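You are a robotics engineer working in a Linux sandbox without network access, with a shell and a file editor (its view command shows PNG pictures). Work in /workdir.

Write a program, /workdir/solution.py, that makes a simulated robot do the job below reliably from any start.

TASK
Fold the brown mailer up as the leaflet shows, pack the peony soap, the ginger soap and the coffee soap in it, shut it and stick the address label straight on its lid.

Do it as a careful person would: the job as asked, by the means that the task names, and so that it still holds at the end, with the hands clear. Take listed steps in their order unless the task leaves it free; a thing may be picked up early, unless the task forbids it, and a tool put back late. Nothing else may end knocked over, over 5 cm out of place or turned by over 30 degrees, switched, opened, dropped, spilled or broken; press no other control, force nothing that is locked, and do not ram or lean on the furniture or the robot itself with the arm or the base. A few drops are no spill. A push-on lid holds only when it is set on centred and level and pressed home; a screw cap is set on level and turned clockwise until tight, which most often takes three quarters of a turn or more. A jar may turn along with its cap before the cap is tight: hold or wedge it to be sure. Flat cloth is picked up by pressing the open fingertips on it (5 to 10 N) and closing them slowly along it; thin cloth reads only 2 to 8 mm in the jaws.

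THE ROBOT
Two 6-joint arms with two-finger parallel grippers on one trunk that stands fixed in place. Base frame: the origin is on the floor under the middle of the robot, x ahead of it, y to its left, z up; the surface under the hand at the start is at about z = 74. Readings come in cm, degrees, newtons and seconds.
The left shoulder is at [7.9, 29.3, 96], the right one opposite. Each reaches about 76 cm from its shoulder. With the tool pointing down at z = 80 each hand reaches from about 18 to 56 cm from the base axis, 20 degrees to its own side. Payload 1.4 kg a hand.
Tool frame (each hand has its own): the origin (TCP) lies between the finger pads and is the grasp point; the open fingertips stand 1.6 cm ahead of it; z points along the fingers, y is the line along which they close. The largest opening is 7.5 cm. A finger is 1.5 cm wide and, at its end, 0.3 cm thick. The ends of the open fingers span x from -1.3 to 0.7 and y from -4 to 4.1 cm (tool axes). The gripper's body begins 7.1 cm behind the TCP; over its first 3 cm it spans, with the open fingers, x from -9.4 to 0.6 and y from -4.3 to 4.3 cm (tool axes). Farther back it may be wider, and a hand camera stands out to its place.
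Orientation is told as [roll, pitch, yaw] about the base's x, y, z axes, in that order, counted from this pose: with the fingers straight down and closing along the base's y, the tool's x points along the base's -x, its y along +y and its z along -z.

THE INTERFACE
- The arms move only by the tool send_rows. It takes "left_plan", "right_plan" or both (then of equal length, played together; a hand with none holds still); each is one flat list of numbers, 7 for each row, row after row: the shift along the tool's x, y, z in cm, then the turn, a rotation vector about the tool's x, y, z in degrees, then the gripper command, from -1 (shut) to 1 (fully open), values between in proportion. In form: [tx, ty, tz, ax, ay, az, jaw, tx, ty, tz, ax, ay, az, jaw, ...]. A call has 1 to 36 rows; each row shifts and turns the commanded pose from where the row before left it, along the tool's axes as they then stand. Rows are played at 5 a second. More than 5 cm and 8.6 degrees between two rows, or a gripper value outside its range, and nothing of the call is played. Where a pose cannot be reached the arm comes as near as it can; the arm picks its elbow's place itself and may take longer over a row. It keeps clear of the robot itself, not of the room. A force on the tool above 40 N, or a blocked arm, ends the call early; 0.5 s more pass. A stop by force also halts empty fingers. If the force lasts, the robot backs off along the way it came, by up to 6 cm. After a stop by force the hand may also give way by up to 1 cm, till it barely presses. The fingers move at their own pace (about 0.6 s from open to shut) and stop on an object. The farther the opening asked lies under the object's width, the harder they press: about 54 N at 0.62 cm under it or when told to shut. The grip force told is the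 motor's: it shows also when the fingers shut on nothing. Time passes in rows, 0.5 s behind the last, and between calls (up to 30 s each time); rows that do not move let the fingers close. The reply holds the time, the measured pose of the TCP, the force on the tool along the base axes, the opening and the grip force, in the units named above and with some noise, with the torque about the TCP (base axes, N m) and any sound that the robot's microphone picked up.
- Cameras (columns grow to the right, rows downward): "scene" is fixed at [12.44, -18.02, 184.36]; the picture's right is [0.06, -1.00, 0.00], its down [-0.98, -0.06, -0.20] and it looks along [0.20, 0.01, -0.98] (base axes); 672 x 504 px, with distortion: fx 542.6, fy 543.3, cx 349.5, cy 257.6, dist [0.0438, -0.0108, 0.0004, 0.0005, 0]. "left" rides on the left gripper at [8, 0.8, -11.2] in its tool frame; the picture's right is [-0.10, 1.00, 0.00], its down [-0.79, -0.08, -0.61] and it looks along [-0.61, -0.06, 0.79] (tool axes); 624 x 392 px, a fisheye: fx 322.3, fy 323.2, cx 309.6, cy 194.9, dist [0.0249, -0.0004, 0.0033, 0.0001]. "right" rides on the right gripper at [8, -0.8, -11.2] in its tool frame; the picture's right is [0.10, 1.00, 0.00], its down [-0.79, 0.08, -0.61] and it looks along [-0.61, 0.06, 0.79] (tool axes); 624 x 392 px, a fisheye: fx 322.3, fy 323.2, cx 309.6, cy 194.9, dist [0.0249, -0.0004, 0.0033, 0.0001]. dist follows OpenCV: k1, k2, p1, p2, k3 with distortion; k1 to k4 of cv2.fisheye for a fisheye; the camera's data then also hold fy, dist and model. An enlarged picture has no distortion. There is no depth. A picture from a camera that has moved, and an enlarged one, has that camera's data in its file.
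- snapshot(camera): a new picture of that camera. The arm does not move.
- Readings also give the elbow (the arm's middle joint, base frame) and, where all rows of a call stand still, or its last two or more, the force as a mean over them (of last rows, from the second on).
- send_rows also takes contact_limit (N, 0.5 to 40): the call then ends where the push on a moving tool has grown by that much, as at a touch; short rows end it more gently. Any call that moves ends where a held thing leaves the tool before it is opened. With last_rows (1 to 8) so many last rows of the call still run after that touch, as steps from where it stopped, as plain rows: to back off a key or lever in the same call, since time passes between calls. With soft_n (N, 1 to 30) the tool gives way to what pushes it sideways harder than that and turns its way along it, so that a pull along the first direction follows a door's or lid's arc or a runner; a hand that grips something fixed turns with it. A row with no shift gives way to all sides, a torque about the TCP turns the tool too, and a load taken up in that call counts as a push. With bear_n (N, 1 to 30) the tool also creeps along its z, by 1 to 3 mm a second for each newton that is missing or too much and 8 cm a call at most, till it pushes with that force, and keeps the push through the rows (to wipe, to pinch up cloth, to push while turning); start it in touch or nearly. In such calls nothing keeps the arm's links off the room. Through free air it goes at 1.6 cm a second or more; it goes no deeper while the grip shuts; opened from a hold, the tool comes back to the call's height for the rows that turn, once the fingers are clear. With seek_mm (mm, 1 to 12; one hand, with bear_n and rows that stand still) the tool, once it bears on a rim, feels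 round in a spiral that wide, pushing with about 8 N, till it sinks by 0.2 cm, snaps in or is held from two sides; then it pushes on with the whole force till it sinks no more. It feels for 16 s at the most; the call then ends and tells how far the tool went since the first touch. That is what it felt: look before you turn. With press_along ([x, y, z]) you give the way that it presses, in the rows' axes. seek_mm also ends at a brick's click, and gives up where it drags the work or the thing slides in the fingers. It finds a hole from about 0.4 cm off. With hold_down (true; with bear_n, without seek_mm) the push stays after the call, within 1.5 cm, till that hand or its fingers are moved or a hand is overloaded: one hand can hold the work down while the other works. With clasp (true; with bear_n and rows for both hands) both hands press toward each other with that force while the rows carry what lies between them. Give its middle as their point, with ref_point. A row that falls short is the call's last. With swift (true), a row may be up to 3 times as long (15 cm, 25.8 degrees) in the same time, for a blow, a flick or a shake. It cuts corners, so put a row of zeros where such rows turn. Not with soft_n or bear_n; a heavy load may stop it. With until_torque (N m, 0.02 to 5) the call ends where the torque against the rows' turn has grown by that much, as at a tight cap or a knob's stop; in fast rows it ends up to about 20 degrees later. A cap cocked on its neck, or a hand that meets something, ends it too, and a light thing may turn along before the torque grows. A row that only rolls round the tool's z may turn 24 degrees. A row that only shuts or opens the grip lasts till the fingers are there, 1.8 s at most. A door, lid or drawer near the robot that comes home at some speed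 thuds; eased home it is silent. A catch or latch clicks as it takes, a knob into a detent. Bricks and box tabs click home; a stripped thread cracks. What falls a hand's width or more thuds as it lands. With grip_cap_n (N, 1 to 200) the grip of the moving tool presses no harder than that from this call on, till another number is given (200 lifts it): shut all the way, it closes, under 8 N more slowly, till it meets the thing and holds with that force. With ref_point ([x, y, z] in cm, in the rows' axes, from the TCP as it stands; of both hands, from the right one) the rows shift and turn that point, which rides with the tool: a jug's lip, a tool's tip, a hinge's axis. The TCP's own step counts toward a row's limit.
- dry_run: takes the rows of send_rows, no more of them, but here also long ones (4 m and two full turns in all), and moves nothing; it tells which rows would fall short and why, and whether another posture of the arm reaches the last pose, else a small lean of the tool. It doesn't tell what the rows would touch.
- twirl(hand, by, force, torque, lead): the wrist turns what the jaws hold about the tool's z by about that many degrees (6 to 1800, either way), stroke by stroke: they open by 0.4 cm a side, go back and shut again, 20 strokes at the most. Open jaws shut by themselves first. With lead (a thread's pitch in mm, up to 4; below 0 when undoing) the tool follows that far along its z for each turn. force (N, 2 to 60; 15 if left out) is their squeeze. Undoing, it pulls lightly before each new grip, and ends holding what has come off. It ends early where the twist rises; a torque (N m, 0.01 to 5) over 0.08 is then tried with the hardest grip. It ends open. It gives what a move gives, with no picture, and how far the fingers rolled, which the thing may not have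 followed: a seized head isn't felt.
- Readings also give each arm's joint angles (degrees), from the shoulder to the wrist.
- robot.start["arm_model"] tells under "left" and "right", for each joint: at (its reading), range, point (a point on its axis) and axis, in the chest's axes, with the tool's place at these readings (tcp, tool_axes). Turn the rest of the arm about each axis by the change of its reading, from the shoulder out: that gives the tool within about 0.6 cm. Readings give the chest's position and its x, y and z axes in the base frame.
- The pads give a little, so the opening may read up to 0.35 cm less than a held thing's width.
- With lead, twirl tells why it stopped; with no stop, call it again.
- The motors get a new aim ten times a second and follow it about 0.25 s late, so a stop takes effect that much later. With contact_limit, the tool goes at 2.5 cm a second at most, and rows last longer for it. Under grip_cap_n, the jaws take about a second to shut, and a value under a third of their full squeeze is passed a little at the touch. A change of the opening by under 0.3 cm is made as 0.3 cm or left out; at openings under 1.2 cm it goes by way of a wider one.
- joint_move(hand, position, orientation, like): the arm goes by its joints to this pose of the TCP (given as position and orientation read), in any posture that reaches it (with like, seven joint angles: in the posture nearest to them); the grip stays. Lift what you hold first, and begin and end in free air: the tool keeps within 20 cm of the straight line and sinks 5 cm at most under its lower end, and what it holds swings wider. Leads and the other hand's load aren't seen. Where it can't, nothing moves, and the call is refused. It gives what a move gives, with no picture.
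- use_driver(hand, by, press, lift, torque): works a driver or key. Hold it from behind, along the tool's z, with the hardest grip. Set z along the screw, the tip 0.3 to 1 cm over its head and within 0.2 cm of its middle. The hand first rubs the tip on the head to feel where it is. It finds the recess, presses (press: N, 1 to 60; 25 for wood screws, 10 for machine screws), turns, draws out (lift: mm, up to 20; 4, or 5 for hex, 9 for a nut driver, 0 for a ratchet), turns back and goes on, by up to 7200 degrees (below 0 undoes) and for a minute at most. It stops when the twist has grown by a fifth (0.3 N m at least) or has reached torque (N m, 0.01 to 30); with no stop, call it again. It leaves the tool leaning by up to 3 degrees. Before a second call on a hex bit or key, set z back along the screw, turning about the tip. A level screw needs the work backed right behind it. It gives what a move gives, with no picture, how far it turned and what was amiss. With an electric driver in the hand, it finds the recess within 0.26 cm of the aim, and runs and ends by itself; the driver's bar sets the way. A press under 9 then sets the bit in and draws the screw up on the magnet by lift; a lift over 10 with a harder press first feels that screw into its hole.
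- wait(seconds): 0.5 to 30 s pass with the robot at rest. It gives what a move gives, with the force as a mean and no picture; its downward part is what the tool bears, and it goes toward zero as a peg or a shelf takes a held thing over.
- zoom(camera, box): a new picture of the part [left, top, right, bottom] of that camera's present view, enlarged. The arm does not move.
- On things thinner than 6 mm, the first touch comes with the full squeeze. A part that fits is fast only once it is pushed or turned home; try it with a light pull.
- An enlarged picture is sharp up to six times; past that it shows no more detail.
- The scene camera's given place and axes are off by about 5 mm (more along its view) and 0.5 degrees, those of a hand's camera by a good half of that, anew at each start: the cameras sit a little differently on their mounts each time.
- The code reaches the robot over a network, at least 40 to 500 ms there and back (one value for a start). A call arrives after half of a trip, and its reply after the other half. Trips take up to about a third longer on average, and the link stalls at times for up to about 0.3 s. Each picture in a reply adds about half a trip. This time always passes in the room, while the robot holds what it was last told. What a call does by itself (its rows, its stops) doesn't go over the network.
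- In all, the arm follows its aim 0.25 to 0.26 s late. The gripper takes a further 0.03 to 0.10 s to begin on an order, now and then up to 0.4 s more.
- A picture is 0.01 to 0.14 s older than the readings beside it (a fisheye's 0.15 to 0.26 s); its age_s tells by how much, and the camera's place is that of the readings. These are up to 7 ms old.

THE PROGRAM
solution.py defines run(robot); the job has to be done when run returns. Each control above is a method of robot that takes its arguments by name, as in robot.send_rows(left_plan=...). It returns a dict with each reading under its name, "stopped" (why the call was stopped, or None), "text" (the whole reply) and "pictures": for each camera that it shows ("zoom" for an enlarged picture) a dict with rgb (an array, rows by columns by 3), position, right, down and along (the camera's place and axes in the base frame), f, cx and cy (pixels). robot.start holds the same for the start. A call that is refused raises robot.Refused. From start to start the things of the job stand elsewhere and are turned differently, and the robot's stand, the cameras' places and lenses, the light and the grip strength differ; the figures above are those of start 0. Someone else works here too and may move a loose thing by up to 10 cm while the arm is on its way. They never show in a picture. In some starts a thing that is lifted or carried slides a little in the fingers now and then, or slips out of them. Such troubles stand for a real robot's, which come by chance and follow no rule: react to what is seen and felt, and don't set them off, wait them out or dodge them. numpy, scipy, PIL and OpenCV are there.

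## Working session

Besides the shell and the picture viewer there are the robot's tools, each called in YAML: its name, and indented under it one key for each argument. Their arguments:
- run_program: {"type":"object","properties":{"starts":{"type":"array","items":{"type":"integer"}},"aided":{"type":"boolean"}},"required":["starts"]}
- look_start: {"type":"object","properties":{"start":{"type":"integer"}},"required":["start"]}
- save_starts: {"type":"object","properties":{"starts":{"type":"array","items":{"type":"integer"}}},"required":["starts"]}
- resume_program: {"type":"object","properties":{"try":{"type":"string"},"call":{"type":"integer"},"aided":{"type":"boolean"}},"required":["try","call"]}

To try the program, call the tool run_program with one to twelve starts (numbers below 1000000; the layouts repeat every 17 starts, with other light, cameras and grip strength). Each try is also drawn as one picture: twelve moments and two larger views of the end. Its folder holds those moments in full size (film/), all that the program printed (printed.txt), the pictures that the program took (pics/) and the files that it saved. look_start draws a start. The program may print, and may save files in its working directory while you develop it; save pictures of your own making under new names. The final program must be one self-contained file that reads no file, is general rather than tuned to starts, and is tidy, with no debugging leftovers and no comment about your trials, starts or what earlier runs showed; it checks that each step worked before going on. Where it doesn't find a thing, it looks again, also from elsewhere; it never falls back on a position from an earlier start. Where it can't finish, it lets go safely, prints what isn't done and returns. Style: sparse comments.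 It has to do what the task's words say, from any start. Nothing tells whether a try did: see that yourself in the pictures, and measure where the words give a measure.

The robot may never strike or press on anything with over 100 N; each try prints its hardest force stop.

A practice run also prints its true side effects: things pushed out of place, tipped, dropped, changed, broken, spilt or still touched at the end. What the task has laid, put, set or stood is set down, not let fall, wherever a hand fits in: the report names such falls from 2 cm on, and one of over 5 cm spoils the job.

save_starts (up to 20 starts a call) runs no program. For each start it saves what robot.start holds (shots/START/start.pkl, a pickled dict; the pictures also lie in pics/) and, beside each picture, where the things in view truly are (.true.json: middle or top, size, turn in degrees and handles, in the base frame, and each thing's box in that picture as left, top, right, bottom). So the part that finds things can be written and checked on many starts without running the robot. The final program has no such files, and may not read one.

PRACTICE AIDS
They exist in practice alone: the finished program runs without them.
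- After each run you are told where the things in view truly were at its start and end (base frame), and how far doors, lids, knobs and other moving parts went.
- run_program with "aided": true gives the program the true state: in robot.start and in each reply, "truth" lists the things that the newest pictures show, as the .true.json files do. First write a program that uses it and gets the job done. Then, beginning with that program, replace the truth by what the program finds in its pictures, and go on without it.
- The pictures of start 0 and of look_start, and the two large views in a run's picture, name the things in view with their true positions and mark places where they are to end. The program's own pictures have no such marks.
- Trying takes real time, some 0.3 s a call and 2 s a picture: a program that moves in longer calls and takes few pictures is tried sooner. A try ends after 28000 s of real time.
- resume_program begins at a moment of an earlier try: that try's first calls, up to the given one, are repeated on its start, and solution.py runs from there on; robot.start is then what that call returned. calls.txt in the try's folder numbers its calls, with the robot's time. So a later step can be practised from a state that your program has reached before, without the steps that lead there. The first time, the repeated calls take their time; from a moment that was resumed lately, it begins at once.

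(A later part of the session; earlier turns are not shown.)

```bash
cd /workdir; cat src/b_camera.py src/d_mailer.py src/e_track.py
```

```text
class Camera:
    """A picture with its lens model; T is the camera's pose (right, down, along)."""

    def __init__(self, picture):
        self.rgb = picture["rgb"]
        u, _, v = np.linalg.svd(np.array([picture["right"], picture["down"], picture["along"]]).T)
        self.T = pose(picture["position"], u @ v)
        self.f = vec(picture["f"], picture.get("fy", picture["f"]))
        self.c = vec(picture["cx"], picture["cy"])
        self.fisheye = picture.get("model") == "fisheye"
        self.dist = np.array(picture.get("dist", np.zeros(5)), float)
        self.size = vec(self.rgb.shape[1], self.rgb.shape[0])

    def pixels(self, P):
        """Pixels of points given in the camera's own frame."""
        k = self.dist
        if self.fisheye:
            r = np.maximum(np.hypot(P[..., 0], P[..., 1]), 1e-9)
            t = np.arctan2(r, P[..., 2])
            t2 = t * t
            xy = P[..., :2] * (t * (1 + t2 * (k[0] + t2 * (k[1] + t2 * (k[2] + t2 * k[3])))) / r)[..., None]
        else:
            xy = np.clip(P[..., :2] / np.maximum(P[..., 2:], 1e-3), -1.3, 1.3)
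            x, y = xy[..., 0], xy[..., 1]
            r2 = x * x + y * y
            g = 1 + r2 * (k[0] + r2 * (k[1] + r2 * k[4]))
            xy = np.stack([x * g + 2 * k[2] * x * y + k[3] * (r2 + 2 * x * x),
                           y * g + k[2] * (r2 + 2 * y * y) + 2 * k[3] * x * y], -1)
        return xy * self.f + self.c

    def project(self, P):
        return self.pixels(apply(inv(self.T), P))

    def inside(self, uv, border=2):
        return np.all((uv >= border) & (uv <= self.size - 1 - border), -1)

    def rays(self, uv):
        """Unit rays through pixels, in the camera's own frame."""
        K = np.array([[self.f[0], 0, self.c[0]], [0, self.f[1], self.c[1]], [0, 0, 1]])
        undistort = cv2.fisheye.undistortPoints if self.fisheye else cv2.undistortPoints
        xy = undistort(np.asarray(uv, float).reshape(-1, 1, 2), K, self.dist)[:, 0]
        d = np.column_stack([xy, np.ones(len(xy))])
        return d / np.linalg.norm(d, axis=1, keepdims=True)

    def on_plane(self, uv, z):
        d = self.rays(uv) @ self.T[:3, :3].T
        return self.T[:3, 3] + d * ((z - self.T[2, 3]) / d[:, 2:])

    def sample(self, P, image=None):
        """The picture resampled at a grid of points, and where that grid is in view."""
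        uv = self.project(P).astype(np.float32)
        image = self.rgb if image is None else image
        return cv2.remap(image, uv[..., 0], uv[..., 1], cv2.INTER_LINEAR), self.inside(uv)


# The blank in its own frame (cm): origin under the middle of the base, x toward the lid, y to the left.
CARD = 0.28
HALF_X, HALF_Y, WALL = 5.9, 10.8, 6.75
LID_X, TUCK_X, TUCK_END = 12.65, 24.15, 30.3
TOP_Y, INNER_Y, INNER_END = 17.65, 18.35, 24.82
EAR_Y, EAR_END, WING_Y, WING_END = 10.5, 15.95, 9.73, 15.57


def blank_panels():
    """name: (parent, point on the crease, crease axis, outline)."""
    def both(half):
        return half + [(x, -y) for x, y in half[::-1]]

    notch = [(-12.63 + 1.07 * sin(a), 1.07 * cos(a)) for a in (0, 25, 50, 77)]
    panels = {
        "base": (None, None, None, both([(-HALF_X, HALF_Y), (HALF_X, HALF_Y)])),
        "front": ("base", (-HALF_X, 0), EY, both([(-HALF_X, EAR_Y), (-12.63, EAR_Y)] + notch)),
        "back": ("base", (HALF_X, 0), -EY, both([(HALF_X, EAR_Y), (LID_X, EAR_Y)])),
        "lid": ("back", (LID_X, 0), -EY, both([(LID_X, WING_Y), (TUCK_X, WING_Y)])),
        "tuck": ("lid", (TUCK_X, 0), -EY,
                 both([(TUCK_X, 9.22), (28.1, 9.22), (28.95, 9.05), (29.65, 8.58), (30.13, 7.87), (TUCK_END, 7.0)])),
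    }
    ear = [(6.17, EAR_Y), (6.17, 15.55), (6.57, EAR_END), (10.85, EAR_END), (12.22, 13.5), (12.42, EAR_Y)]
    wing = [(12.95, WING_Y), (13.1, 10.75), (13.55, 11.8), (14.2, 12.7), (15.1, 13.65), (16.3, 14.6),
            (17.8, WING_END), (21.4, WING_END), (23.45, WING_Y)]
    for hand, s in SIDE.items():
        def side(points):
            return [(x, s * y) for x, y in points]

        def strip(y0, x0, y1, x1):
            return side([(-x0, y0), (x0, y0), (x1, y1), (-x1, y1)])

        panels[hand + " outer"] = ("base", (0, s * HALF_Y), s * EX, strip(HALF_Y, 6.02, TOP_Y, 6.02))
        panels[hand + " top"] = (hand + " outer", (0, s * TOP_Y), s * EX, strip(TOP_Y, 5.62, INNER_Y, 5.6))
        panels[hand + " inner"] = (hand + " top", (0, s * INNER_Y), s * EX, strip(INNER_Y, 5.6, INNER_END, 5.33))
        panels[hand + " front ear"] = ("front", (0, s * EAR_Y), s * EX, side([(-x, y) for x, y in ear]))
        panels[hand + " back ear"] = ("back", (0, s * EAR_Y), s * EX, side(ear))
        panels[hand + " wing"] = ("lid", (0, s * WING_Y), s * EX, side(wing))
    return panels


PANELS = blank_panels()
NAMES = list(PANELS)
CREASES = NAMES[1:]


def fold(angles):
    """For each panel, the map from flat coordinates to the folded mailer's."""
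    frames = {"base": np.eye(4)}
    for name in CREASES:
        parent, point, axis, _ = PANELS[name]
        frames[name] = frames[parent] @ turn_about(vec(*point, CARD / 2), axis, angles.get(name, 0.0))
    return frames


def moved_by(name):
    return [] if name == "base" else [name] + moved_by(PANELS[name][0])


def sides_of(outline):
    """Start, end and outward normal of each side of a polygon."""
    a = np.array(outline, float)
    b = np.roll(a, -1, axis=0)
    t = unit(b - a) * np.sign(np.sum(a[:, 0] * b[:, 1] - a[:, 1] * b[:, 0]))
    return a, b, np.column_stack([t[:, 1], -t[:, 0]])


def panel_bounds():
    """Each panel's convex outline as rows of (normal, distance)."""
    bounds = np.tile(vec(0, 0, 1), (len(NAMES), 12, 1))
    for k, name in enumerate(NAMES):
        a, _, n = sides_of(cv2.convexHull(np.float32(PANELS[name][3]))[:, 0])
        bounds[k, :len(a)] = np.column_stack([n, dot(a, n)])
    return bounds


BOUNDS = panel_bounds()


def depth_in(points):
    """How far flat points (..., panel, 2) lie inside their panels."""
    return np.min(BOUNDS[..., 2] - dot(points[..., None, :], BOUNDS[..., :2]), axis=-1)


def edge_samples(step=0.7):
    """Points along all panel outlines: panel, place, outward normal, and the panel across a crease or -1."""
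    rows = []
    for k, name in enumerate(NAMES):
        for a, b, n in zip(*sides_of(PANELS[name][3])):
            count = max(1, int(norm(b - a) / step))
            for s in (np.arange(count) + 0.5) / count:
                p = a + s * (b - a)
                across = np.flatnonzero(depth_in(np.tile(p + 0.05 * n, (len(NAMES), 1))) > 0)
                rows.append((k, *p, 0, *n, 0, across[0] if len(across) else -1))
    rows = np.array(rows)
    return rows[:, 0].astype(int), rows[:, 1:4], rows[:, 4:7], rows[:, 7].astype(int)


EDGE_PANEL, EDGE_POINT, EDGE_NORMAL, EDGE_ACROSS = edge_samples()
CARRIES = np.array([[c in moved_by(name) for c in CREASES] for name in NAMES], float)


def edge_points(angles, outward=0.0):
    """Points along the panels' edges, for the mailer in a given shape."""
    F = np.array(list(fold(angles).values()))[EDGE_PANEL]
    return dot(F[:, :3, :3], (EDGE_POINT + outward * EDGE_NORMAL)[:, None]) + F[:, :3, 3]


def hits(frames, eye, points):
    """For each ray from eye through a point and each panel: where it meets it, in units of the point's range."""
    back = np.array([inv(F) for F in frames])
    origin = back[:, :3, :3] @ eye + back[:, :3, 3]
    ray = np.einsum("kij,nj->nki", back[:, :3, :3], points - eye)
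    t = (CARD / 2 - origin[:, 2]) / np.where(np.abs(ray[..., 2]) < 1e-9, 1e-9, ray[..., 2])
    inside = depth_in(origin[:, :2] + t[..., None] * ray[..., :2]) > 0
    return np.where(inside & (t > 0), t, np.inf)


def box_corners(x, y, z):
    return np.array([(a, b, c) for a in x for b in y for c in z], float)


def hand_parts(hand, opening):
    """The hand as convex pieces in its tool frame."""
    finger = [(1.6, -0.4, 0.25), (0.0, -1.4, 0.45), (-1.7, -3.0, 0.7), (-5.5, -6.8, 2.3), (-7.1, -7.6, 2.3)]
    parts = []
    for s in (1, -1):
        rings = [box_corners((x, 0.65), (s * opening / 2, s * (opening / 2 + thick)), (z,)) for z, x, thick in finger]
        parts += [np.vstack(rings[:3]), np.vstack(rings[2:])]
    y = 0.8 * SIDE[hand]
    return parts + [box_corners((-9.4, 0.6), (-4.3, 4.3), (-7.1, -10.1)),
                    box_corners((-7.6, -1.2), (-3.2, 3.2), (-10.1, -20.0)),
                    np.vstack([box_corners((-1.5,), (-1.2, 1.2), (-11, -14)), box_corners((9,), (y - 1, y + 1), (-13, -15))]),
                    box_corners((6.3, 11.5), (y - 2.2, y + 2.2), (-10.2, -15.5))]


def hand_points(hand, opening):
    """Points spread over the hand, in its tool frame."""
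    points = np.vstack([(part + (part[:, None] - part) * s).reshape(-1, 3)
                        for part in hand_parts(hand, opening) for s in (0, 1 / 3)])
    points = points[np.argsort(-norm(points - (-2, 0, -9)))]
    return points[np.unique(np.round(points / 2.2), axis=0, return_index=True)[1]]


def signed(image):
    return np.clip(2 * image - 1, -1, 1)


class View:
    """A picture prepared for telling card and other things from the blue table; source is the camera that took it."""

    def __init__(self, source, picture, arms):
        self.source = source
        self.camera = Camera(picture)
        self.given = self.camera.T
        self.q = arms[source].kin.solve(self.given @ inv(arms[source].eye))[0] if source in HANDS else None
        smooth = cv2.GaussianBlur(self.camera.rgb.astype(np.float32), (0, 0), 0.8)
        self.warm = (smooth[..., 0] - smooth[..., 2]) / (smooth.sum(axis=2) + 60)
        self.light = np.log(smooth.sum(axis=2) + 40)
        self.camera.T = arms[source].camera_pose(self.q)[0] if source in HANDS else self.given
        self.mask_robot(arms, 45 if source in HANDS else 200)
        clear = self.hidden == 0
        red = np.log((smooth[..., 0] + 15) / (smooth[..., 2] + 15))
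        red -= np.percentile(red[clear], 10)
        self.glare = self.light - np.percentile(self.light[clear & (red < 0.06)], 70)
        self.foreign = signed(np.maximum(red - 0.06, 0.4 * (self.glare - 0.3)) / 0.28)

    def values(self, image, points):
        """An image's values at points in the room; NaN where they are out of view."""
        uv = self.camera.project(points)
        u, v = np.moveaxis(np.int32(np.clip(uv + 0.5, 0, self.camera.size - 1)), -1, 0)
        return np.where(self.camera.inside(uv) & (self.hidden[v, u] == 0), image[v, u], np.nan)

    def without(self, place, angles):
        """The map of what isn't table, with the mailer left out."""
        image, uv = self.foreign.copy(), np.int32(self.camera.project(apply(place, edge_points(angles, 0.25))))
        for k in range(len(NAMES)):
            cv2.fillPoly(image, [uv[EDGE_PANEL == k]], 0.0)
        return image

    def mask_robot(self, arms, beyond):
        """Marks where the robot is in the picture, as far as it is nearer than beyond."""
        cam = self.camera
        mask = np.zeros(cam.rgb.shape[:2], np.uint8)
        for hand in HANDS:
            arm = arms[hand]
            T = arm.at if hand != self.source else cam.T @ inv(nudged(arm.eye, arm.error[Arm.MOUNT]))
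            parts = [apply(T, part) for part in hand_parts(hand, arm.width)]
            if hand == self.source:
                parts = parts[:5]
            else:
                joints = arm.kin.joints(arm.q)[0]
                cube = box_corners(*[(-3.3, 3.3)] * 3)
                parts += [np.vstack([a + cube, b + cube]) for a, b in zip(joints[1:4], joints[2:5])]
            for part in parts:
                local = apply(inv(cam.T), np.vstack([part, (part[:, None] + part).reshape(-1, 3) / 2]))
                if local[:, 2].min() > -2 and norm(local).min() < beyond:
                    cv2.fillConvexPoly(mask, cv2.convexHull(np.int32(cam.pixels(local))), 1)
        self.hidden = cv2.dilate(mask, np.ones((7, 7), np.uint8))

    def along(self, image, uv, normal, offsets):
        grid = np.float32(uv[:, None] + normal[:, None] * offsets[:, None])
        return cv2.remap(image, grid[..., 0], grid[..., 1], cv2.INTER_LINEAR, borderMode=cv2.BORDER_REPLICATE)


def find_fingertip(rgb, guess):
    """The pixel of a dark fingertip against a bright ground, or None."""
    u, v = np.int32(guess)
    patch = np.float32(rgb[v - 18:v + 26, u - 20:u + 20].max(axis=2))
    patch = cv2.resize(patch, None, fx=4, fy=4, interpolation=cv2.INTER_CUBIC)
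    dark, bright = np.percentile(patch[-24:], 15), np.median(patch[:64])
    if bright < 1.8 * dark + 20:
        return None
    labels = cv2.connectedComponents(np.uint8(patch < (dark + bright) / 2))[1]
    ys, xs = np.nonzero(labels == np.bincount(labels[-16:].ravel(), minlength=2)[1:].argmax() + 1)
    end = ys < ys.min() + 16
    if ys.min() == 0 or np.ptp(xs[end]) > 40:
        return None
    return vec(u - 20, v - 18) + (vec(xs[end].mean(), ys.min()) + 0.5) / 4 - 0.5


def visible_edges(camera, place, angles):
    """The mailer's edges that a camera sees: pixel, normal, slopes of the pixel's offset, and their kind."""
    folded = fold(angles)
    frames = np.array([place @ folded[name] for name in NAMES])
    eye = camera.T[:3, 3]
    R = frames[EDGE_PANEL, :3, :3]
    middle = dot(R, (EDGE_POINT + CARD / 2 * EZ)[:, None]) + frames[EDGE_PANEL, :3, 3]
    outward, up = dot(R, EDGE_NORMAL[:, None]), R[:, :, 2]
    facing = dot(unit(eye - middle), up)
    P = middle + up * np.sign(facing)[:, None] * CARD / 2
    uv = camera.project(P)
    keep = camera.inside(uv, 5) & (np.abs(facing) > 0.12) & ((P - eye) @ camera.T[:3, 2] > 2)
    index = np.flatnonzero(keep)
    t = hits(frames, eye, P[index] - 0.15 * outward[index])
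    t[np.arange(len(index)), EDGE_PANEL[index]] = np.inf
    index = index[t.min(axis=1) > 1]
    P, uv, outward, up = P[index], uv[index], outward[index], up[index]
    tangent = unit(camera.project(P + 0.05 * np.cross(up, outward)) - uv)
    normal = tangent[:, ::-1] * (1, -1)
    normal *= np.sign(dot(normal, camera.project(P + 0.05 * outward) - uv))[:, None]
    push = np.column_stack([dot(camera.project(P + 0.02 * e) - uv, normal) / 0.02 for e in np.eye(3)])
    aside = unit(push)
    against_card = np.isfinite(hits(frames, eye, P + 0.5 * aside).min(axis=1))

    def turning(point, axes):
        return np.radians(np.cross(P - point, push) @ axes.T)

    creases = np.zeros((len(P), len(CREASES)))
    for k, name in enumerate(CREASES):
        F = frames[k + 1]
        creases[:, k] = turning(apply(F, (*PANELS[name][1], CARD / 2)), F[:3, :3] @ PANELS[name][2])
    creases *= CARRIES[EDGE_PANEL[index]]
    slopes = np.hstack([push, turning(place[:3, 3], np.eye(3)), creases, -push, -turning(eye, np.eye(3))])
    across = EDGE_ACROSS[index]
    bend = dot(frames[across, :3, 2], up)
    useful = (across < 0) | (bend < 0.85)
    return uv[useful], normal[useful], slopes[useful], against_card[useful], index[useful]


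def edge_strength(view, uv, normal, against_card, reach):
    """How much each offset along the normal looks like the expected edge."""
    offsets = np.arange(-reach - 1.5, reach + 1.6, 0.5)
    warm, light = (view.along(image, uv, normal, offsets) for image in (view.warm, view.light))
    cooler, darker = warm[:, :-6] - warm[:, 6:], light[:, :-6] - light[:, 6:]
    strength = np.where(against_card[:, None], np.abs(darker) / 0.25, cooler / 0.16)
    strength *= np.clip(warm[:, :-6] / 0.08, 0, 1)
    return offsets[3:-3], strength * (view.along(view.hidden, uv, normal, offsets[3:-3]) == 0)


def support(view, place, angles):
    """How well a picture bears out the edges of a mailer in this place and shape."""
    uv, normal, _, against_card, _ = visible_edges(view.camera, place, angles)
    if not len(uv):
        return 0.0
    offsets, strength = edge_strength(view, uv, normal, against_card, 4)
    found = np.max(np.clip(strength, 0, 1) * np.exp(-0.5 * (offsets / 3.0) ** 2), axis=1)
    return np.sum((found - 0.3) * (view.along(view.hidden, uv, normal, np.zeros(1))[:, 0] == 0))


class Tracker:
    """Kalman filter over the mailer's place and creases and the errors of the arms and cameras."""

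    PLACE, ANGLES, OWN = slice(0, 6), slice(6, 22), 22
    BLOCK = {"left": slice(22, 52), "right": slice(52, 82), "scene": slice(82, 88)}

    def __init__(self, arms):
        self.arms = arms
        self.place = on_table(0, 0, 0)
        self.angles = dict.fromkeys(CREASES, 0.0)
        self.scene_error = np.zeros(6)
        self.cov = np.diag(np.r_[2, 2, 0.01, 0.01, 0.01, 4, [0.1] * 16, Arm.SPREAD, Arm.SPREAD, [0.5] * 3, [0.4] * 3] ** 2)
        self.seen_from = {h: arms[h].q for h in HANDS}
        for hand in HANDS:
            q = arms[hand].kin.solve(pose((38, 12 * SIDE[hand], 82), TOOL_DOWN))[0]
            slopes = np.zeros((3, len(self.cov)))
            slopes[:, self.BLOCK[hand]][:, :24] = arms[hand].model(q, 0.0, True)[1][:3]
            self.measure(slopes, np.zeros(3), 0.45)

    def measure(self, slopes, surprise, sigma):
        gain = self.cov @ slopes.T @ np.linalg.inv(slopes @ self.cov @ slopes.T + sigma ** 2 * np.eye(len(slopes)))
        self.shift(gain @ surprise)
        self.cov -= gain @ slopes @ self.cov

    def shift(self, d):
        self.place = nudged(self.place, d[self.PLACE])
        self.angles = {name: self.angles[name] + x for name, x in zip(CREASES, d[self.ANGLES])}
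        self.scene_error += d[self.BLOCK["scene"]]
        for hand in HANDS:
            self.arms[hand].error += d[self.BLOCK[hand]]

    def forget(self, k, sigma):
        self.cov[k, :] = self.cov[:, k] = 0
        self.cov[k, k] = sigma ** 2

    def expect(self, angles, sigma):
        for name, angle in angles.items():
            self.angles[name] = float(angle)
            self.forget(6 + CREASES.index(name), sigma)

    def may_have_moved(self, far, turn):
        self.cov[[0, 1, 5], [0, 1, 5]] += vec(far, far, turn) ** 2

    def age(self, hand):
        """The part of an arm's error that its model doesn't cover fades as the arm moves on."""
        arm, first = self.arms[hand], self.BLOCK[hand].start
        k = np.arange(first, first + 30)[Arm.PASSING]
        keep = 0.9 * np.exp(-norm(arm.q - self.seen_from[hand]) / 60)
        arm.error[Arm.PASSING] *= keep
        self.cov[k, :] *= keep
        self.cov[:, k] *= keep
        self.cov[k, k] += (1 - keep ** 2) * Arm.SPREAD[Arm.PASSING] ** 2
        self.seen_from[hand] = arm.q

    def fit_mount(self, hand, views):
        """Places the hand's camera by where the open fingertips appear in its pictures."""
        arm, cam = self.arms[hand], views[0].camera
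        columns = np.arange(len(self.cov))[self.BLOCK[hand]][Arm.MOUNT]
        for tip in (vec(0.6, 3.98, 1.6), vec(0.6, -3.98, 1.6)):
            def pixel(change):
                return cam.pixels(apply(inv(nudged(arm.eye, arm.error[Arm.MOUNT] + change)), tip))

            found = [find_fingertip(view.camera.rgb, pixel(0)) for view in views]
            found = [uv for uv in found if uv is not None and norm(uv - pixel(0)) < 17]
            if found:
                slopes = np.zeros((2, len(self.cov)))
                slopes[:, columns] = np.transpose([(pixel(0.01 * e) - pixel(0)) / 0.01 for e in np.eye(6)])
                self.measure(slopes, np.median(found, axis=0) - pixel(0), 0.8)

    def camera_pose(self, view):
        if view.source == "scene":
            return nudged(view.given, self.scene_error), np.eye(6)
        return self.arms[view.source].camera_pose(view.q)

    def fit(self, views, shapes=()):
        """Brings the estimate in line with the pictures, in that one of several shapes which they bear out best.

        Returns for each panel how many of its edge points were found and how many were expected.
        """
        for hand in {view.source for view in views} & set(HANDS):
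            self.age(hand)
        G = [np.eye(self.OWN, len(self.cov))]
        poses = []
        for view in views:
            T, slopes = self.camera_pose(view)
            G.append(np.zeros((6, len(self.cov))))
            G[-1][:, self.BLOCK[view.source]] = slopes
            poses.append(T)
            view.camera.T = T
            view.mask_robot(self.arms, norm(T[:3, 3] - self.place[:3, 3]) + 12)
        G = np.vstack(G)
        if shapes:
            self.expect(shapes[0], 3)
            doubtful = np.any([CARRIES[:, CREASES.index(name)] for name in shapes[0]], axis=0)
            y = self.align(views, poses, G @ self.cov @ G.T + 1e-4 * np.eye(len(G)), doubtful)[0]
            place = nudged(self.place, y[self.PLACE])
            angles = {name: self.angles[name] + x for name, x in zip(CREASES, y[self.ANGLES])}
            self.scores = [sum(support(view, place, {**angles, **shape}) for view in views) for shape in shapes]
            self.expect(shapes[np.argmax(self.scores)], 3)
        prior = G @ self.cov @ G.T + 1e-4 * np.eye(len(G))
        y, info, found = self.align(views, poses, prior)
        gain = self.cov @ G.T @ np.linalg.inv(prior)
        self.shift(gain @ y)
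        targets = [nudged(T, d) for T, d in zip(poses, y[self.OWN:].reshape(-1, 6))]
        left = [twist_between(self.camera_pose(view)[0], T) for view, T in zip(views, targets)]
        self.shift(gain @ np.concatenate([np.zeros(self.OWN), *left]))
        self.cov -= gain @ (prior - np.linalg.inv(info)) @ gain.T
        self.cov = (self.cov + self.cov.T) / 2
        for view in views:
            view.camera.T = self.camera_pose(view)[0]
        return found

    def align(self, views, poses, prior, ignored=np.zeros(len(NAMES), bool)):
        y, stiff = np.zeros(len(prior)), np.linalg.inv(prior)
        for trust in (1, 0.8, 0.6, 0.4, 0.25, 0.12, 0.05, 0, 0):
            place = nudged(self.place, y[self.PLACE])
            angles = {name: self.angles[name] + x for name, x in zip(CREASES, y[self.ANGLES])}
            rows = []
            for k, (view, T) in enumerate(zip(views, poses)):
                own = slice(self.OWN + 6 * k, self.OWN + 6 * k + 6)
                view.camera.T = nudged(T, y[own])
                uv, normal, slopes, against_card, index = visible_edges(view.camera, place, angles)
                if not len(uv):
                    continue
                J = np.zeros((len(uv), len(y)))
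                J[:, :self.OWN], J[:, own] = slopes[:, :self.OWN], slopes[:, self.OWN:]
                spread = np.minimum(trust * np.sqrt(dot(J @ prior, J)), 22) + 1.3
                offsets, strength = edge_strength(view, uv, normal, against_card, np.ceil(2.2 * spread.max()))
                peaks = strength * (strength >= ndimage.maximum_filter1d(strength, 3, axis=1))
                score = np.minimum(peaks, 1.2) * np.exp(-0.35 * (offsets / spread[:, None]) ** 2)
                best = np.argmax(score * (np.abs(offsets) < 2.2 * spread[:, None]), axis=1)
                n = np.arange(len(uv))
                a, b, c = (strength[n, np.clip(best + i, 0, len(offsets) - 1)] for i in (-1, 0, 1))
                d = offsets[best] + 0.25 * np.clip((c - a) / np.maximum(2 * b - a - c, 1e-6), -1, 1)
                weight = np.clip((peaks[n, best] - 0.2) / 0.6, 0, 1) * (np.abs(d) < 2.2 * spread)
                free = (view.along(view.hidden, uv, normal, np.zeros(1))[:, 0] == 0) & ~ignored[EDGE_PANEL[index]]
                rows.append((J[free], d[free], weight[free], spread[free], index[free]))
                view.last = uv[free], normal[free], d[free], weight[free]
            if not rows:
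                return 0 * y, stiff, {}
            J, d, weight, spread, index = (np.concatenate(part) for part in zip(*rows))
            step = np.zeros(len(y))
            for _ in range(6):
                w = weight / (1 + ((d - J @ step) / (0.6 * spread)) ** 2) / (spread + 0.5) ** 2
                info = stiff + J.T @ (J * w[:, None])
                step = np.linalg.solve(info, J.T @ (w * d) - stiff @ y)
            y += step
        good = (weight > 0.2) & (np.abs(d - J @ step) < 1.5)
        panel = EDGE_PANEL[index]
        return y, info, {name: (int(good[panel == k].sum()), int(np.sum(panel == k))) for k, name in enumerate(NAMES)}
```

```bash
cd /workdir; cat src/f_find.py src/g_room.py src/h_job.py
```

```text
SOAP = vec(7.6, 4.6, 2.0)
LABEL, LABEL_Z = vec(6.0, 9.0), 7.6


def shares(view, image, where, *groups):
    """For each spot and each group of a thing's points, the sum of an image's values there over the group's size."""
    cuts = np.cumsum([len(group) for group in groups])[:-1]
    out = []
    for part in np.array_split(where, len(where) // 2000 + 1):
        values = np.nan_to_num(view.values(image, laid_at(part, np.vstack(groups))))
        out.append([v.mean(axis=1) for v in np.split(values, cuts, axis=1)])
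    return np.hstack(out)


def border(size, offset, z, count=5):
    """Points along the four sides of a rectangle, offset outward."""
    a, b, n = sides_of(box_corners((-1, 1), (-1, 1), (0,))[[0, 1, 3, 2], :2] * size[:2] / 2)
    points = a[:, None] + (b - a)[:, None] * (np.arange(count)[:, None] + 0.5) / count + offset * n[:, None]
    return np.dstack([points, np.full((4, count), z)])


def mailer_scores(views, place, angles, where):
    """How well the pictures show card inside the mailer's outline and none outside, for each spot."""
    frames = np.array(list(fold(angles).values()))
    inner, outer = edge_points(angles, -1.3), edge_points(angles, 1.5)
    score = 0
    for view in views:
        eye = apply(inv(place), view.camera.T[:3, 3])
        rim = np.flatnonzero(np.isinf(hits(frames, eye, outer).min(axis=1)))[::3]
        if len(rim):
            card = signed(np.minimum(view.warm - 0.09, 0.45 - view.warm) / 0.08)
            inside, outside = shares(view, card, where, inner[rim], outer[rim])
            score = score + (inside - outside) / 2
    return score


def find_blank(views):
    """Where the flat blank lies, and how well the pictures bear that out."""
    where = spots((24, 62, 2.5), (-20, 32, 2.5), (-180, 174, 6))
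    for far, step, turn in ((2, 1, 6), (1, 0.5, 2), (0, 1, 0)):
        scores = mailer_scores(views, on_table(40, 0, 0), {}, where)
        where = spots_round(where[np.argmax(scores)], far, step, turn, 2 * step)
    return where[0], scores.max()


def fit_soap(view, image, spot):
    """Refines a soap's spot by its silhouette. Returns the spot and how well it fits."""
    for far, turn in ((1.5, 15), (0.6, 6), (0.24, 2.4)):
        eye = apply(inv(on_table(*spot)), view.camera.T[:3, 3])
        corners = box_corners(*[(-x / 2, x / 2) for x in SOAP[:2]], (0, SOAP[2]))
        shadow = eye + (corners - eye) * eye[2] / (eye[2] - corners[:, 2:])
        a, b, n = sides_of(cv2.convexHull(np.float32(shadow[:, :2]))[:, 0])
        rim = [(p + s * unit(q - p), m) for p, q, m in zip(a, b, n) for s in np.arange(0.3, norm(q - p), 0.6)]
        points, normals = np.pad(np.swapaxes(rim, 0, 1), ((0, 0), (0, 0), (0, 1)))
        where = spots_round(spot, far, far / 3, turn, turn / 3)
        groups = [np.vstack([points + s * x * normals for x in (0.15, 0.3, 0.3 + far / 2)]) for s in (-1, 1)]
        inside, outside = shares(view, image, where, *groups)
        spot = where[np.argmax(inside - outside)]
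    return spot, np.max(inside - outside) / 2


def soap_kind(view, spot):
    """Tells the soaps apart by the colour of their ends against that of the paper band."""
    ends, band = (laid_at(spot, box_corners(x, (-1.6, -0.8, 0, 0.8, 1.6), (SOAP[2],)))
                  for x in ((-3.3, -2.8, 2.8, 3.3), (-1.4, -0.7, 0, 0.7, 1.4)))
    ends, band = (np.array([view.values(c + 10.0, points) for c in np.moveaxis(view.camera.rgb, -1, 0)]) for points in (ends, band))
    if min(np.isfinite(ends[0]).sum(), np.isfinite(band[0]).sum()) < 8:
        return None
    red, green, blue = np.log(np.nanmedian(ends, axis=1) / np.nanpercentile(band, 70, axis=1))
    if red < -0.42:
        return "coffee" if blue < red - 0.15 else None
    if blue < green - 0.18:
        return "ginger"
    return "peony" if green < min(red, blue) - 0.03 and green < -0.08 else None


def find_soaps(view, image, where):
    """For each soap that a picture shows at one of the given spots: how well it fits, and its spot."""
    top = box_corners((-3.1, -1.6, 0, 1.6, 3.1), (-1.6, 0, 1.6), (SOAP[2],))
    inside, *sides = shares(view, image, where, top, *border(SOAP, 1.8, SOAP[2] / 2))
    scores, found = np.minimum(inside, 0.3 * inside - 0.7 * np.mean(sides, axis=0)), {}
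    for _ in range(6):
        if scores.max() < 0.4:
            break
        spot, fit = fit_soap(view, image, where[np.argmax(scores)])
        scores[norm(where[:, :2] - where[np.argmax(scores), :2]) < 4] = 0
        kind = soap_kind(view, spot)
        if kind and fit > found.get(kind, (0.45,))[0]:
            found[kind] = fit, spot
    return found


def find_label(view, where):
    """The likeliest spot of the label, white with the dark feeder behind it, and how well it fits."""
    white, dark = signed((view.glare + 0.25) / 0.7), signed(np.minimum(-view.glare / 0.4, (0.13 - view.warm) / 0.08))
    behind = box_corners((5, 7, 9), (-3.5, 0, 3.5), (LABEL_Z,))
    inside, outside = border(LABEL, -0.7, LABEL_Z, 7), border(LABEL, 1.0, LABEL_Z)
    for step in (0.5, 0.25, 0.1):
        parts = shares(view, white, where, *inside, *outside)
        scores = np.sort(parts[:4] - parts[4:], axis=0)[:3].mean(axis=0) / 2
        scores = np.minimum(scores, 0.2 + shares(view, dark, where, behind)[0])
        best = where[np.argmax(scores)]
        where = spots_round(best, 2 * step, step, 16 * step, 8 * step)
    return best, scores.max()


def fit_label(view, T, spread):
    """Refines the label's pose by its outline, bright against dark. Returns the pose and the share of it that was found."""
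    a, b, n = sides_of(box_corners((-1, 1), (-1, 1), (0,))[[0, 1, 3, 2], :2] * LABEL / 2)
    points = np.column_stack([np.concatenate([a + s * (b - a) for s in np.linspace(0.06, 0.94, 16)]), np.zeros(64)])
    along, outward = (np.column_stack([np.tile(v, (16, 1)), np.zeros(64)]) for v in (unit(b - a), n))
    y = np.zeros(6)

    def pixels(y, offset=0):
        return view.camera.project(apply(nudged(T, y), points + offset))

    for reach in (22, 14, 8, 4, 3):
        uv = pixels(y)
        normal = unit(pixels(y, 0.05 * along) - uv)[:, ::-1] * (1, -1)
        normal *= np.sign(dot(normal, pixels(y, 0.05 * outward) - uv))[:, None]
        offsets = np.arange(-reach - 8, reach + 8.1, 0.5)
        light = np.exp(view.along(view.light, uv, normal, offsets))
        beyond = ndimage.maximum_filter1d(light, 12, axis=1)[:, 25:-7]
        step = (light[:, 13:-19] - np.maximum(light[:, 19:-13], beyond)) / np.percentile(light, 90)
        d = offsets[16:-16][np.argmax(step + 0.5 * (light[:, 13:-19] - light[:, 19:-13]) / np.percentile(light, 90), axis=1)]
        free = view.camera.inside(uv, 4) & (view.along(view.hidden, uv, normal, offsets[::8]).max(axis=1) == 0)
        seen = free & (step.max(axis=1) > 0.12)
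        found = uv + d[:, None] * normal

        def misfit(y):
            return np.r_[dot(pixels(y) - found, normal)[seen], y / spread]

        fit = optimize.least_squares(misfit, y, loss="cauchy", f_scale=max(1.0, reach / 5))
        y = fit.x
    return nudged(T, y), np.sum(np.abs(fit.fun[:-6]) < 1.2) / len(points)


class Block:
    """An upright box on the table, given by its extent in a frame."""

    def __init__(self, frame, x, y, height):
        self.back, self.low, self.high = inv(frame), vec(x[0], y[0], -9), vec(x[1], y[1], height)

    def distance(self, points):
        local = apply(self.back, points)
        out = np.maximum(self.low - local, local - self.high)
        return norm(np.maximum(out, 0)) + np.minimum(out.max(axis=-1), 0)


def soap_block(spot):
    return Block(on_table(*spot), *[(-x / 2, x / 2) for x in SOAP[:2]], SOAP[2])


def feeder_block(label):
    return Block(on_table(*spot_of(label)), (-3.0, 11.4), (-6.0, 6.0), LABEL_Z + 0.2)


def box_blocks(place, open_lid=True):
    walls = Block(place, (-HALF_X - 0.3, HALF_X + 0.3), (-HALF_Y - 0.2, HALF_Y + 0.2), 7.1)
    return [walls, Block(place, (HALF_X - 0.6, HALF_X + 1.2), (-WING_END, WING_END), 25)][:1 + open_lid]


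class Room:
    """The table from above: its front and left edge, and what stands on it."""

    CORNER = vec(0, -70)

    def __init__(self, views, place, soaps, label):
        cells = laid_at(np.zeros(3), spots((0, 99, 1), (-70, 69, 1), (0, 0, 1))).reshape(100, 140, 3)
        votes = np.nan_to_num([view.values(view.foreign, cells) for view in views])
        bare = ndimage.binary_opening(votes.min(axis=0) < -0.5, iterations=2)
        known = [soap_block(spot).distance(cells) < 4 for spot in soaps] + [feeder_block(label).distance(cells) < 3]
        known.append(depth_in(apply(inv(place), cells)[..., None, :2]).max(axis=-1) > -2.5)
        parts = ndimage.label(bare | np.any(known, axis=0))[0]
        free = parts == np.bincount(parts[parts > 0]).argmax()
        bare &= free & (votes.sum(axis=0) < -0.3)
        self.front = np.percentile(np.argmax(bare, axis=0)[bare.any(axis=0)], 25) - 0.5
        self.left = 69.5 - np.percentile(np.argmax(bare[:, ::-1], axis=1)[bare.any(axis=1)], 30)
        free |= (cells[..., 0] < self.front + 2.5) | (cells[..., 1] > self.left - 2.5)
        self.open = ndimage.distance_transform_edt(ndimage.binary_closing(np.pad(free, 4, "edge"), iterations=2)[4:-4, 4:-4]) - 0.5
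        self.feeder = feeder_block(label)

    def inset(self, points):
        """How far points lie inside the table's edges."""
        return np.minimum(points[..., 0] - self.front, self.left - points[..., 1])

    def clearance(self, points, blocks=()):
        """The least distance of each set of points from all that stands on the table."""
        i, j = np.moveaxis(np.int32(np.clip(points[..., :2] - self.CORNER + 0.5, 0, np.subtract(self.open.shape, 1))), -1, 0)
        least = np.maximum(self.open[i, j], points[..., 2] - TABLE - 16).min(axis=-1)
        for block in (self.feeder, *blocks):
            low = (points[..., 2] < TABLE + block.high[2] + 3).reshape(-1, points.shape[-2]).any(axis=0)
            least = np.minimum(least, block.distance(points[..., low, :]).min(axis=-1, initial=9))
        return np.minimum(least, points[..., 0].min(axis=-1) - 14)


def facing(along, closing):
    """Tool axes for fingers that point along one direction and close along another."""
    z = unit(along)
    y = unit(closing - z * dot(z, np.asarray(closing, float)))
    return np.column_stack([np.cross(y, z), y, z])


def tilted(yaw=0.0, lean=0.0, toward=0.0):
    """Tool axes: fingers down, turned by yaw, then leant so that they point toward a compass direction."""
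    return rot(rot(EZ, toward) @ -EY, lean) @ rot(EZ, yaw) @ TOOL_DOWN


def tip_of(T, opening, finger):
    """Where a fingertip (1 or -1 along the tool's y, 0 for the middle) is."""
    return apply(T, (0.3, finger * (opening / 2 + 0.12) if finger else 0, 1.6))


def touch(place, R, opening=None, finger=0, force=(0, 0, 0), torque=(0, 0, 0)):
    """The step that puts a fingertip at a place."""
    tip = tip_of(np.eye(4), opening, finger)
    return Step(pose(np.asarray(place, float) - R @ tip, R), opening, force, tip, torque)


def lifted(step, by, opening=None):
    return Step(shifted(step.T, by), step.opening if opening is None else opening)


def backed(step, by, opening=None):
    return lifted(step, -by * step.T[:3, 2], opening)


def both(path):
    return dict.fromkeys(HANDS, path)


def sweep(start, end, step=10):
    return np.linspace(start, end, int(np.ceil(abs(end - start) / step)) + 1)


def own(hand, name):
    """A panel's name, given its name in the mirror image that the hand's steps are written in."""
    return re.sub("left|right", lambda m: hand if m.group() == "left" else OTHER[hand], name)


PARK = touch((2, 16, 13), tilted(-80, 22, -85), OPEN)
OVERSEE = touch((-3, 17, 12), tilted(-30, 27, -40), OPEN)
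REST = touch((33, 34, 95), tilted(-20, 10, 0), OPEN)
SURVEY = [touch((32, 19, 97), tilted(-30, 10, 0), OPEN), touch((42, 30, 94), tilted(-85, 26, 0), OPEN),
          touch((42, 35, 95), tilted(0, 14, 0), OPEN), touch((40, 45, 93), tilted(-70, 28, 35), OPEN),
          touch((47, 25, 96), tilted(-40, 30, 0), OPEN), touch((30, 38, 95), tilted(-50, 8, 0), OPEN)]
SOAP_SPOTS = spots((18, 76, 1.2), (-14, 56, 1.2), (0, 165, 15))
LABEL_SPOTS = spots((22, 64, 1.5), (-54, -8, 1.5), (-60, 60, 10))
SOAPS = ("peony", "ginger", "coffee")
EASY = 14.0


class Job:
    """What is known of the things on the table, and the means to look and move in the mailer's frame.

    Steps in that frame are written for the left hand and mirrored for the right.
    """

    def __init__(self, robot):
        self.robot = robot
        self.arms = Arms(robot)
        self.track = Tracker(self.arms)
        self.room = self.label = None
        self.soaps, self.locked, self.packed, self.shifts = {}, [], [], []
        self.shut = self.labelled = False

    @property
    def place(self):
        return self.track.place

    @property
    def angles(self):
        return self.track.angles

    def picture(self, hand):
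        return View(hand, self.robot.snapshot(camera=hand)["pictures"][hand], self.arms)

    def glance(self, *hands, moved=(0.5, 2), shapes=()):
        """Refines the estimate of a mailer that a hand holds."""
        self.track.may_have_moved(*moved)
        self.track.fit([self.picture(hand) for hand in hands], shapes)

    def look(self, *hands, shapes=()):
        """Brings the mailer's estimate up to date. Returns False where it lay somewhere else than expected."""
        self.views = [self.picture(hand) for hand in hands]
        spot = spot_of(self.place)
        where = spots_round(spot, 12, 1.5, 24, 4)
        scores = mailer_scores(self.views, self.place, self.angles, where)
        near = scores[np.all(np.abs(where - spot) < (2, 2, 5), axis=1)].max()
        stayed = near > 0.65 * scores.max() or scores.max() < 0.15
        if not stayed:
            self.track.place = on_table(*where[np.argmax(scores)])
            self.track.may_have_moved(1.5, 4)
        self.found = self.track.fit(self.views, shapes)
        S(self, 'seek %.2f %.2f' % (near, scores.max()), [])
        return stayed

    def measure(self, hand, name, angles):
        self.look(hand, shapes=[{name: a} for a in angles])
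        return self.angles[name]

    def move(self, paths, **options):
        paths = {h: [step.mirrored(SIDE[h]) for step in as_steps(p)] for h, p in paths.items()}
        return self.arms.move(paths, self.place, **options)

    def local(self, hand, step):
        """A step in the base frame as it is written in the mailer's."""
        return step.placed(inv(self.place)).mirrored(SIDE[hand])

    def at(self, hand):
        return self.local(hand, Step(self.arms[hand].at)).T

    def step(self, hand):
        return self.local(hand, self.arms[hand].step)

    def angles_for(self, hand):
        """The creases' angles as they are in the mirror image that the hand's steps are written in."""
        return {name: self.angles[own(hand, name)] for name in CREASES}

    def travel(self, goals, height=9.5):
        """Moves hands over the mailer, with the fingertips at least this high on the way."""
        paths = {}
        for hand, goal in goals.items():
            here = Step(self.at(hand), self.arms[hand].step.opening)
            if np.any(gap(self.step(hand).T, goal.T) > (0.3, 1)) or here.opening != goal.opening:
                paths[hand] = [lifted(s, EZ * max(0, height + 1.6 - s.T[2, 3])) for s in (here, goal)] + [goal]
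        if paths:
            self.move(paths, rest=2)

    def rest(self, *hands):
        self.travel({h: self.local(h, REST.mirrored(SIDE[h])) for h in hands})

    def margin(self, hand, path):
        return min(self.arms[hand].margin(self.place @ step.mirrored(SIDE[hand]).T) for step in as_steps(path))

    def ease(self, keys, where, blocks=()):
        """How much hand poses have to spare, for each of many spots of their frame: in degrees of joint travel,
        with a centimetre of room counted as five degrees."""
        frames, least = on_table(*where.T), np.full(len(where), EASY)
        keys = [(hand, step.mirrored(SIDE[hand])) for hand, step in keys]
        for hand, step in keys:
            least = np.minimum(least, self.arms[hand].margin(frames @ step.T))
        for hand, step in keys:
            live = least > -15
            points = laid_at(where[live], apply(step.T, hand_points(hand, step.opening)))
            palm = laid_at(where[live], apply(step.T, hand_parts(hand, 0)[4]))
            spare = 5 * np.minimum(self.room.clearance(points, blocks), palm[..., 0].min(axis=1) - 18.4)
            for tip in (tip_of(step.T, step.opening, finger) for finger in (1, -1)):
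                if tip[2] < 0.55:
                    inset = self.room.inset(laid_at(where[live], [tip])[:, 0])
                    spare = np.minimum(spare, 5 * np.maximum(inset, -inset - 1.5))
            least[live] = np.minimum(least[live], spare)
        return least


def sight_soaps(job, views, kinds):
    """Notes where the wanted soaps lie, each from the picture that shows it best."""
    seen = [find_soaps(view, view.without(job.place, job.angles), SOAP_SPOTS) for view in views]
    for kind in kinds:
        fits = [found[kind] for found in seen if kind in found]
        if fits:
            job.soaps[kind] = max(fits, key=lambda fit: fit[0])[1]


def sight_label(view, where):
    """The label's pose on its feeder and how well it fits."""
    spot, score = find_label(view, where)
    T, share = fit_label(view, shifted(on_table(*spot), LABEL_Z * EZ), vec(2, 2, 0.5, 1.5, 1.5, 8))
    return T, score * share


def survey(job):
    """Looks the table over till the blank, the soaps and the label are found."""
    job.arms.move({h: shifted(job.arms[h].goal, 2 * EZ) for h in HANDS})
    views, placed, labels = [], False, []
    for k, step in enumerate(SURVEY):
        job.arms.move({h: step.mirrored(SIDE[h]) for h in HANDS}, rest=3)
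        views += [job.picture(h) for h in HANDS]
        if k < 2:
            continue
        if not placed:
            spot, score = find_blank(views)
            if score < 0.4:
                continue
            placed, job.track.place = True, on_table(*spot)
            for hand in HANDS:
                job.track.fit_mount(hand, [view for view in views if view.source == hand])
            job.found = job.track.fit(views)
        fresh = views[2 * len(labels):]
        sight_soaps(job, fresh[::2], [kind for kind in SOAPS if kind not in job.soaps])
        labels += [sight_label(view, LABEL_SPOTS) for view in fresh[1::2]]
        job.label, fit = max(labels, key=lambda label: label[1])
        if len(job.soaps) == len(SOAPS) and fit > 0.33:
            job.room = Room(views, job.place, job.soaps.values(), job.label)
            return
    raise Failed("the blank, the label or a soap was not found")


def calibrate(job):
    """Looks at the blank from close by in several postures, to learn the arms' errors."""
    for yaw, lean, *tip in ((-80, 15, 0, 17, 12), (-20, 10, -1, 14, 11), (-110, 30, 2, 13, 10), (-60, 20, 1, 16, 12)):
        job.travel(both(touch(tip, tilted(yaw, lean, -60), OPEN)))
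        job.look(*HANDS)
```

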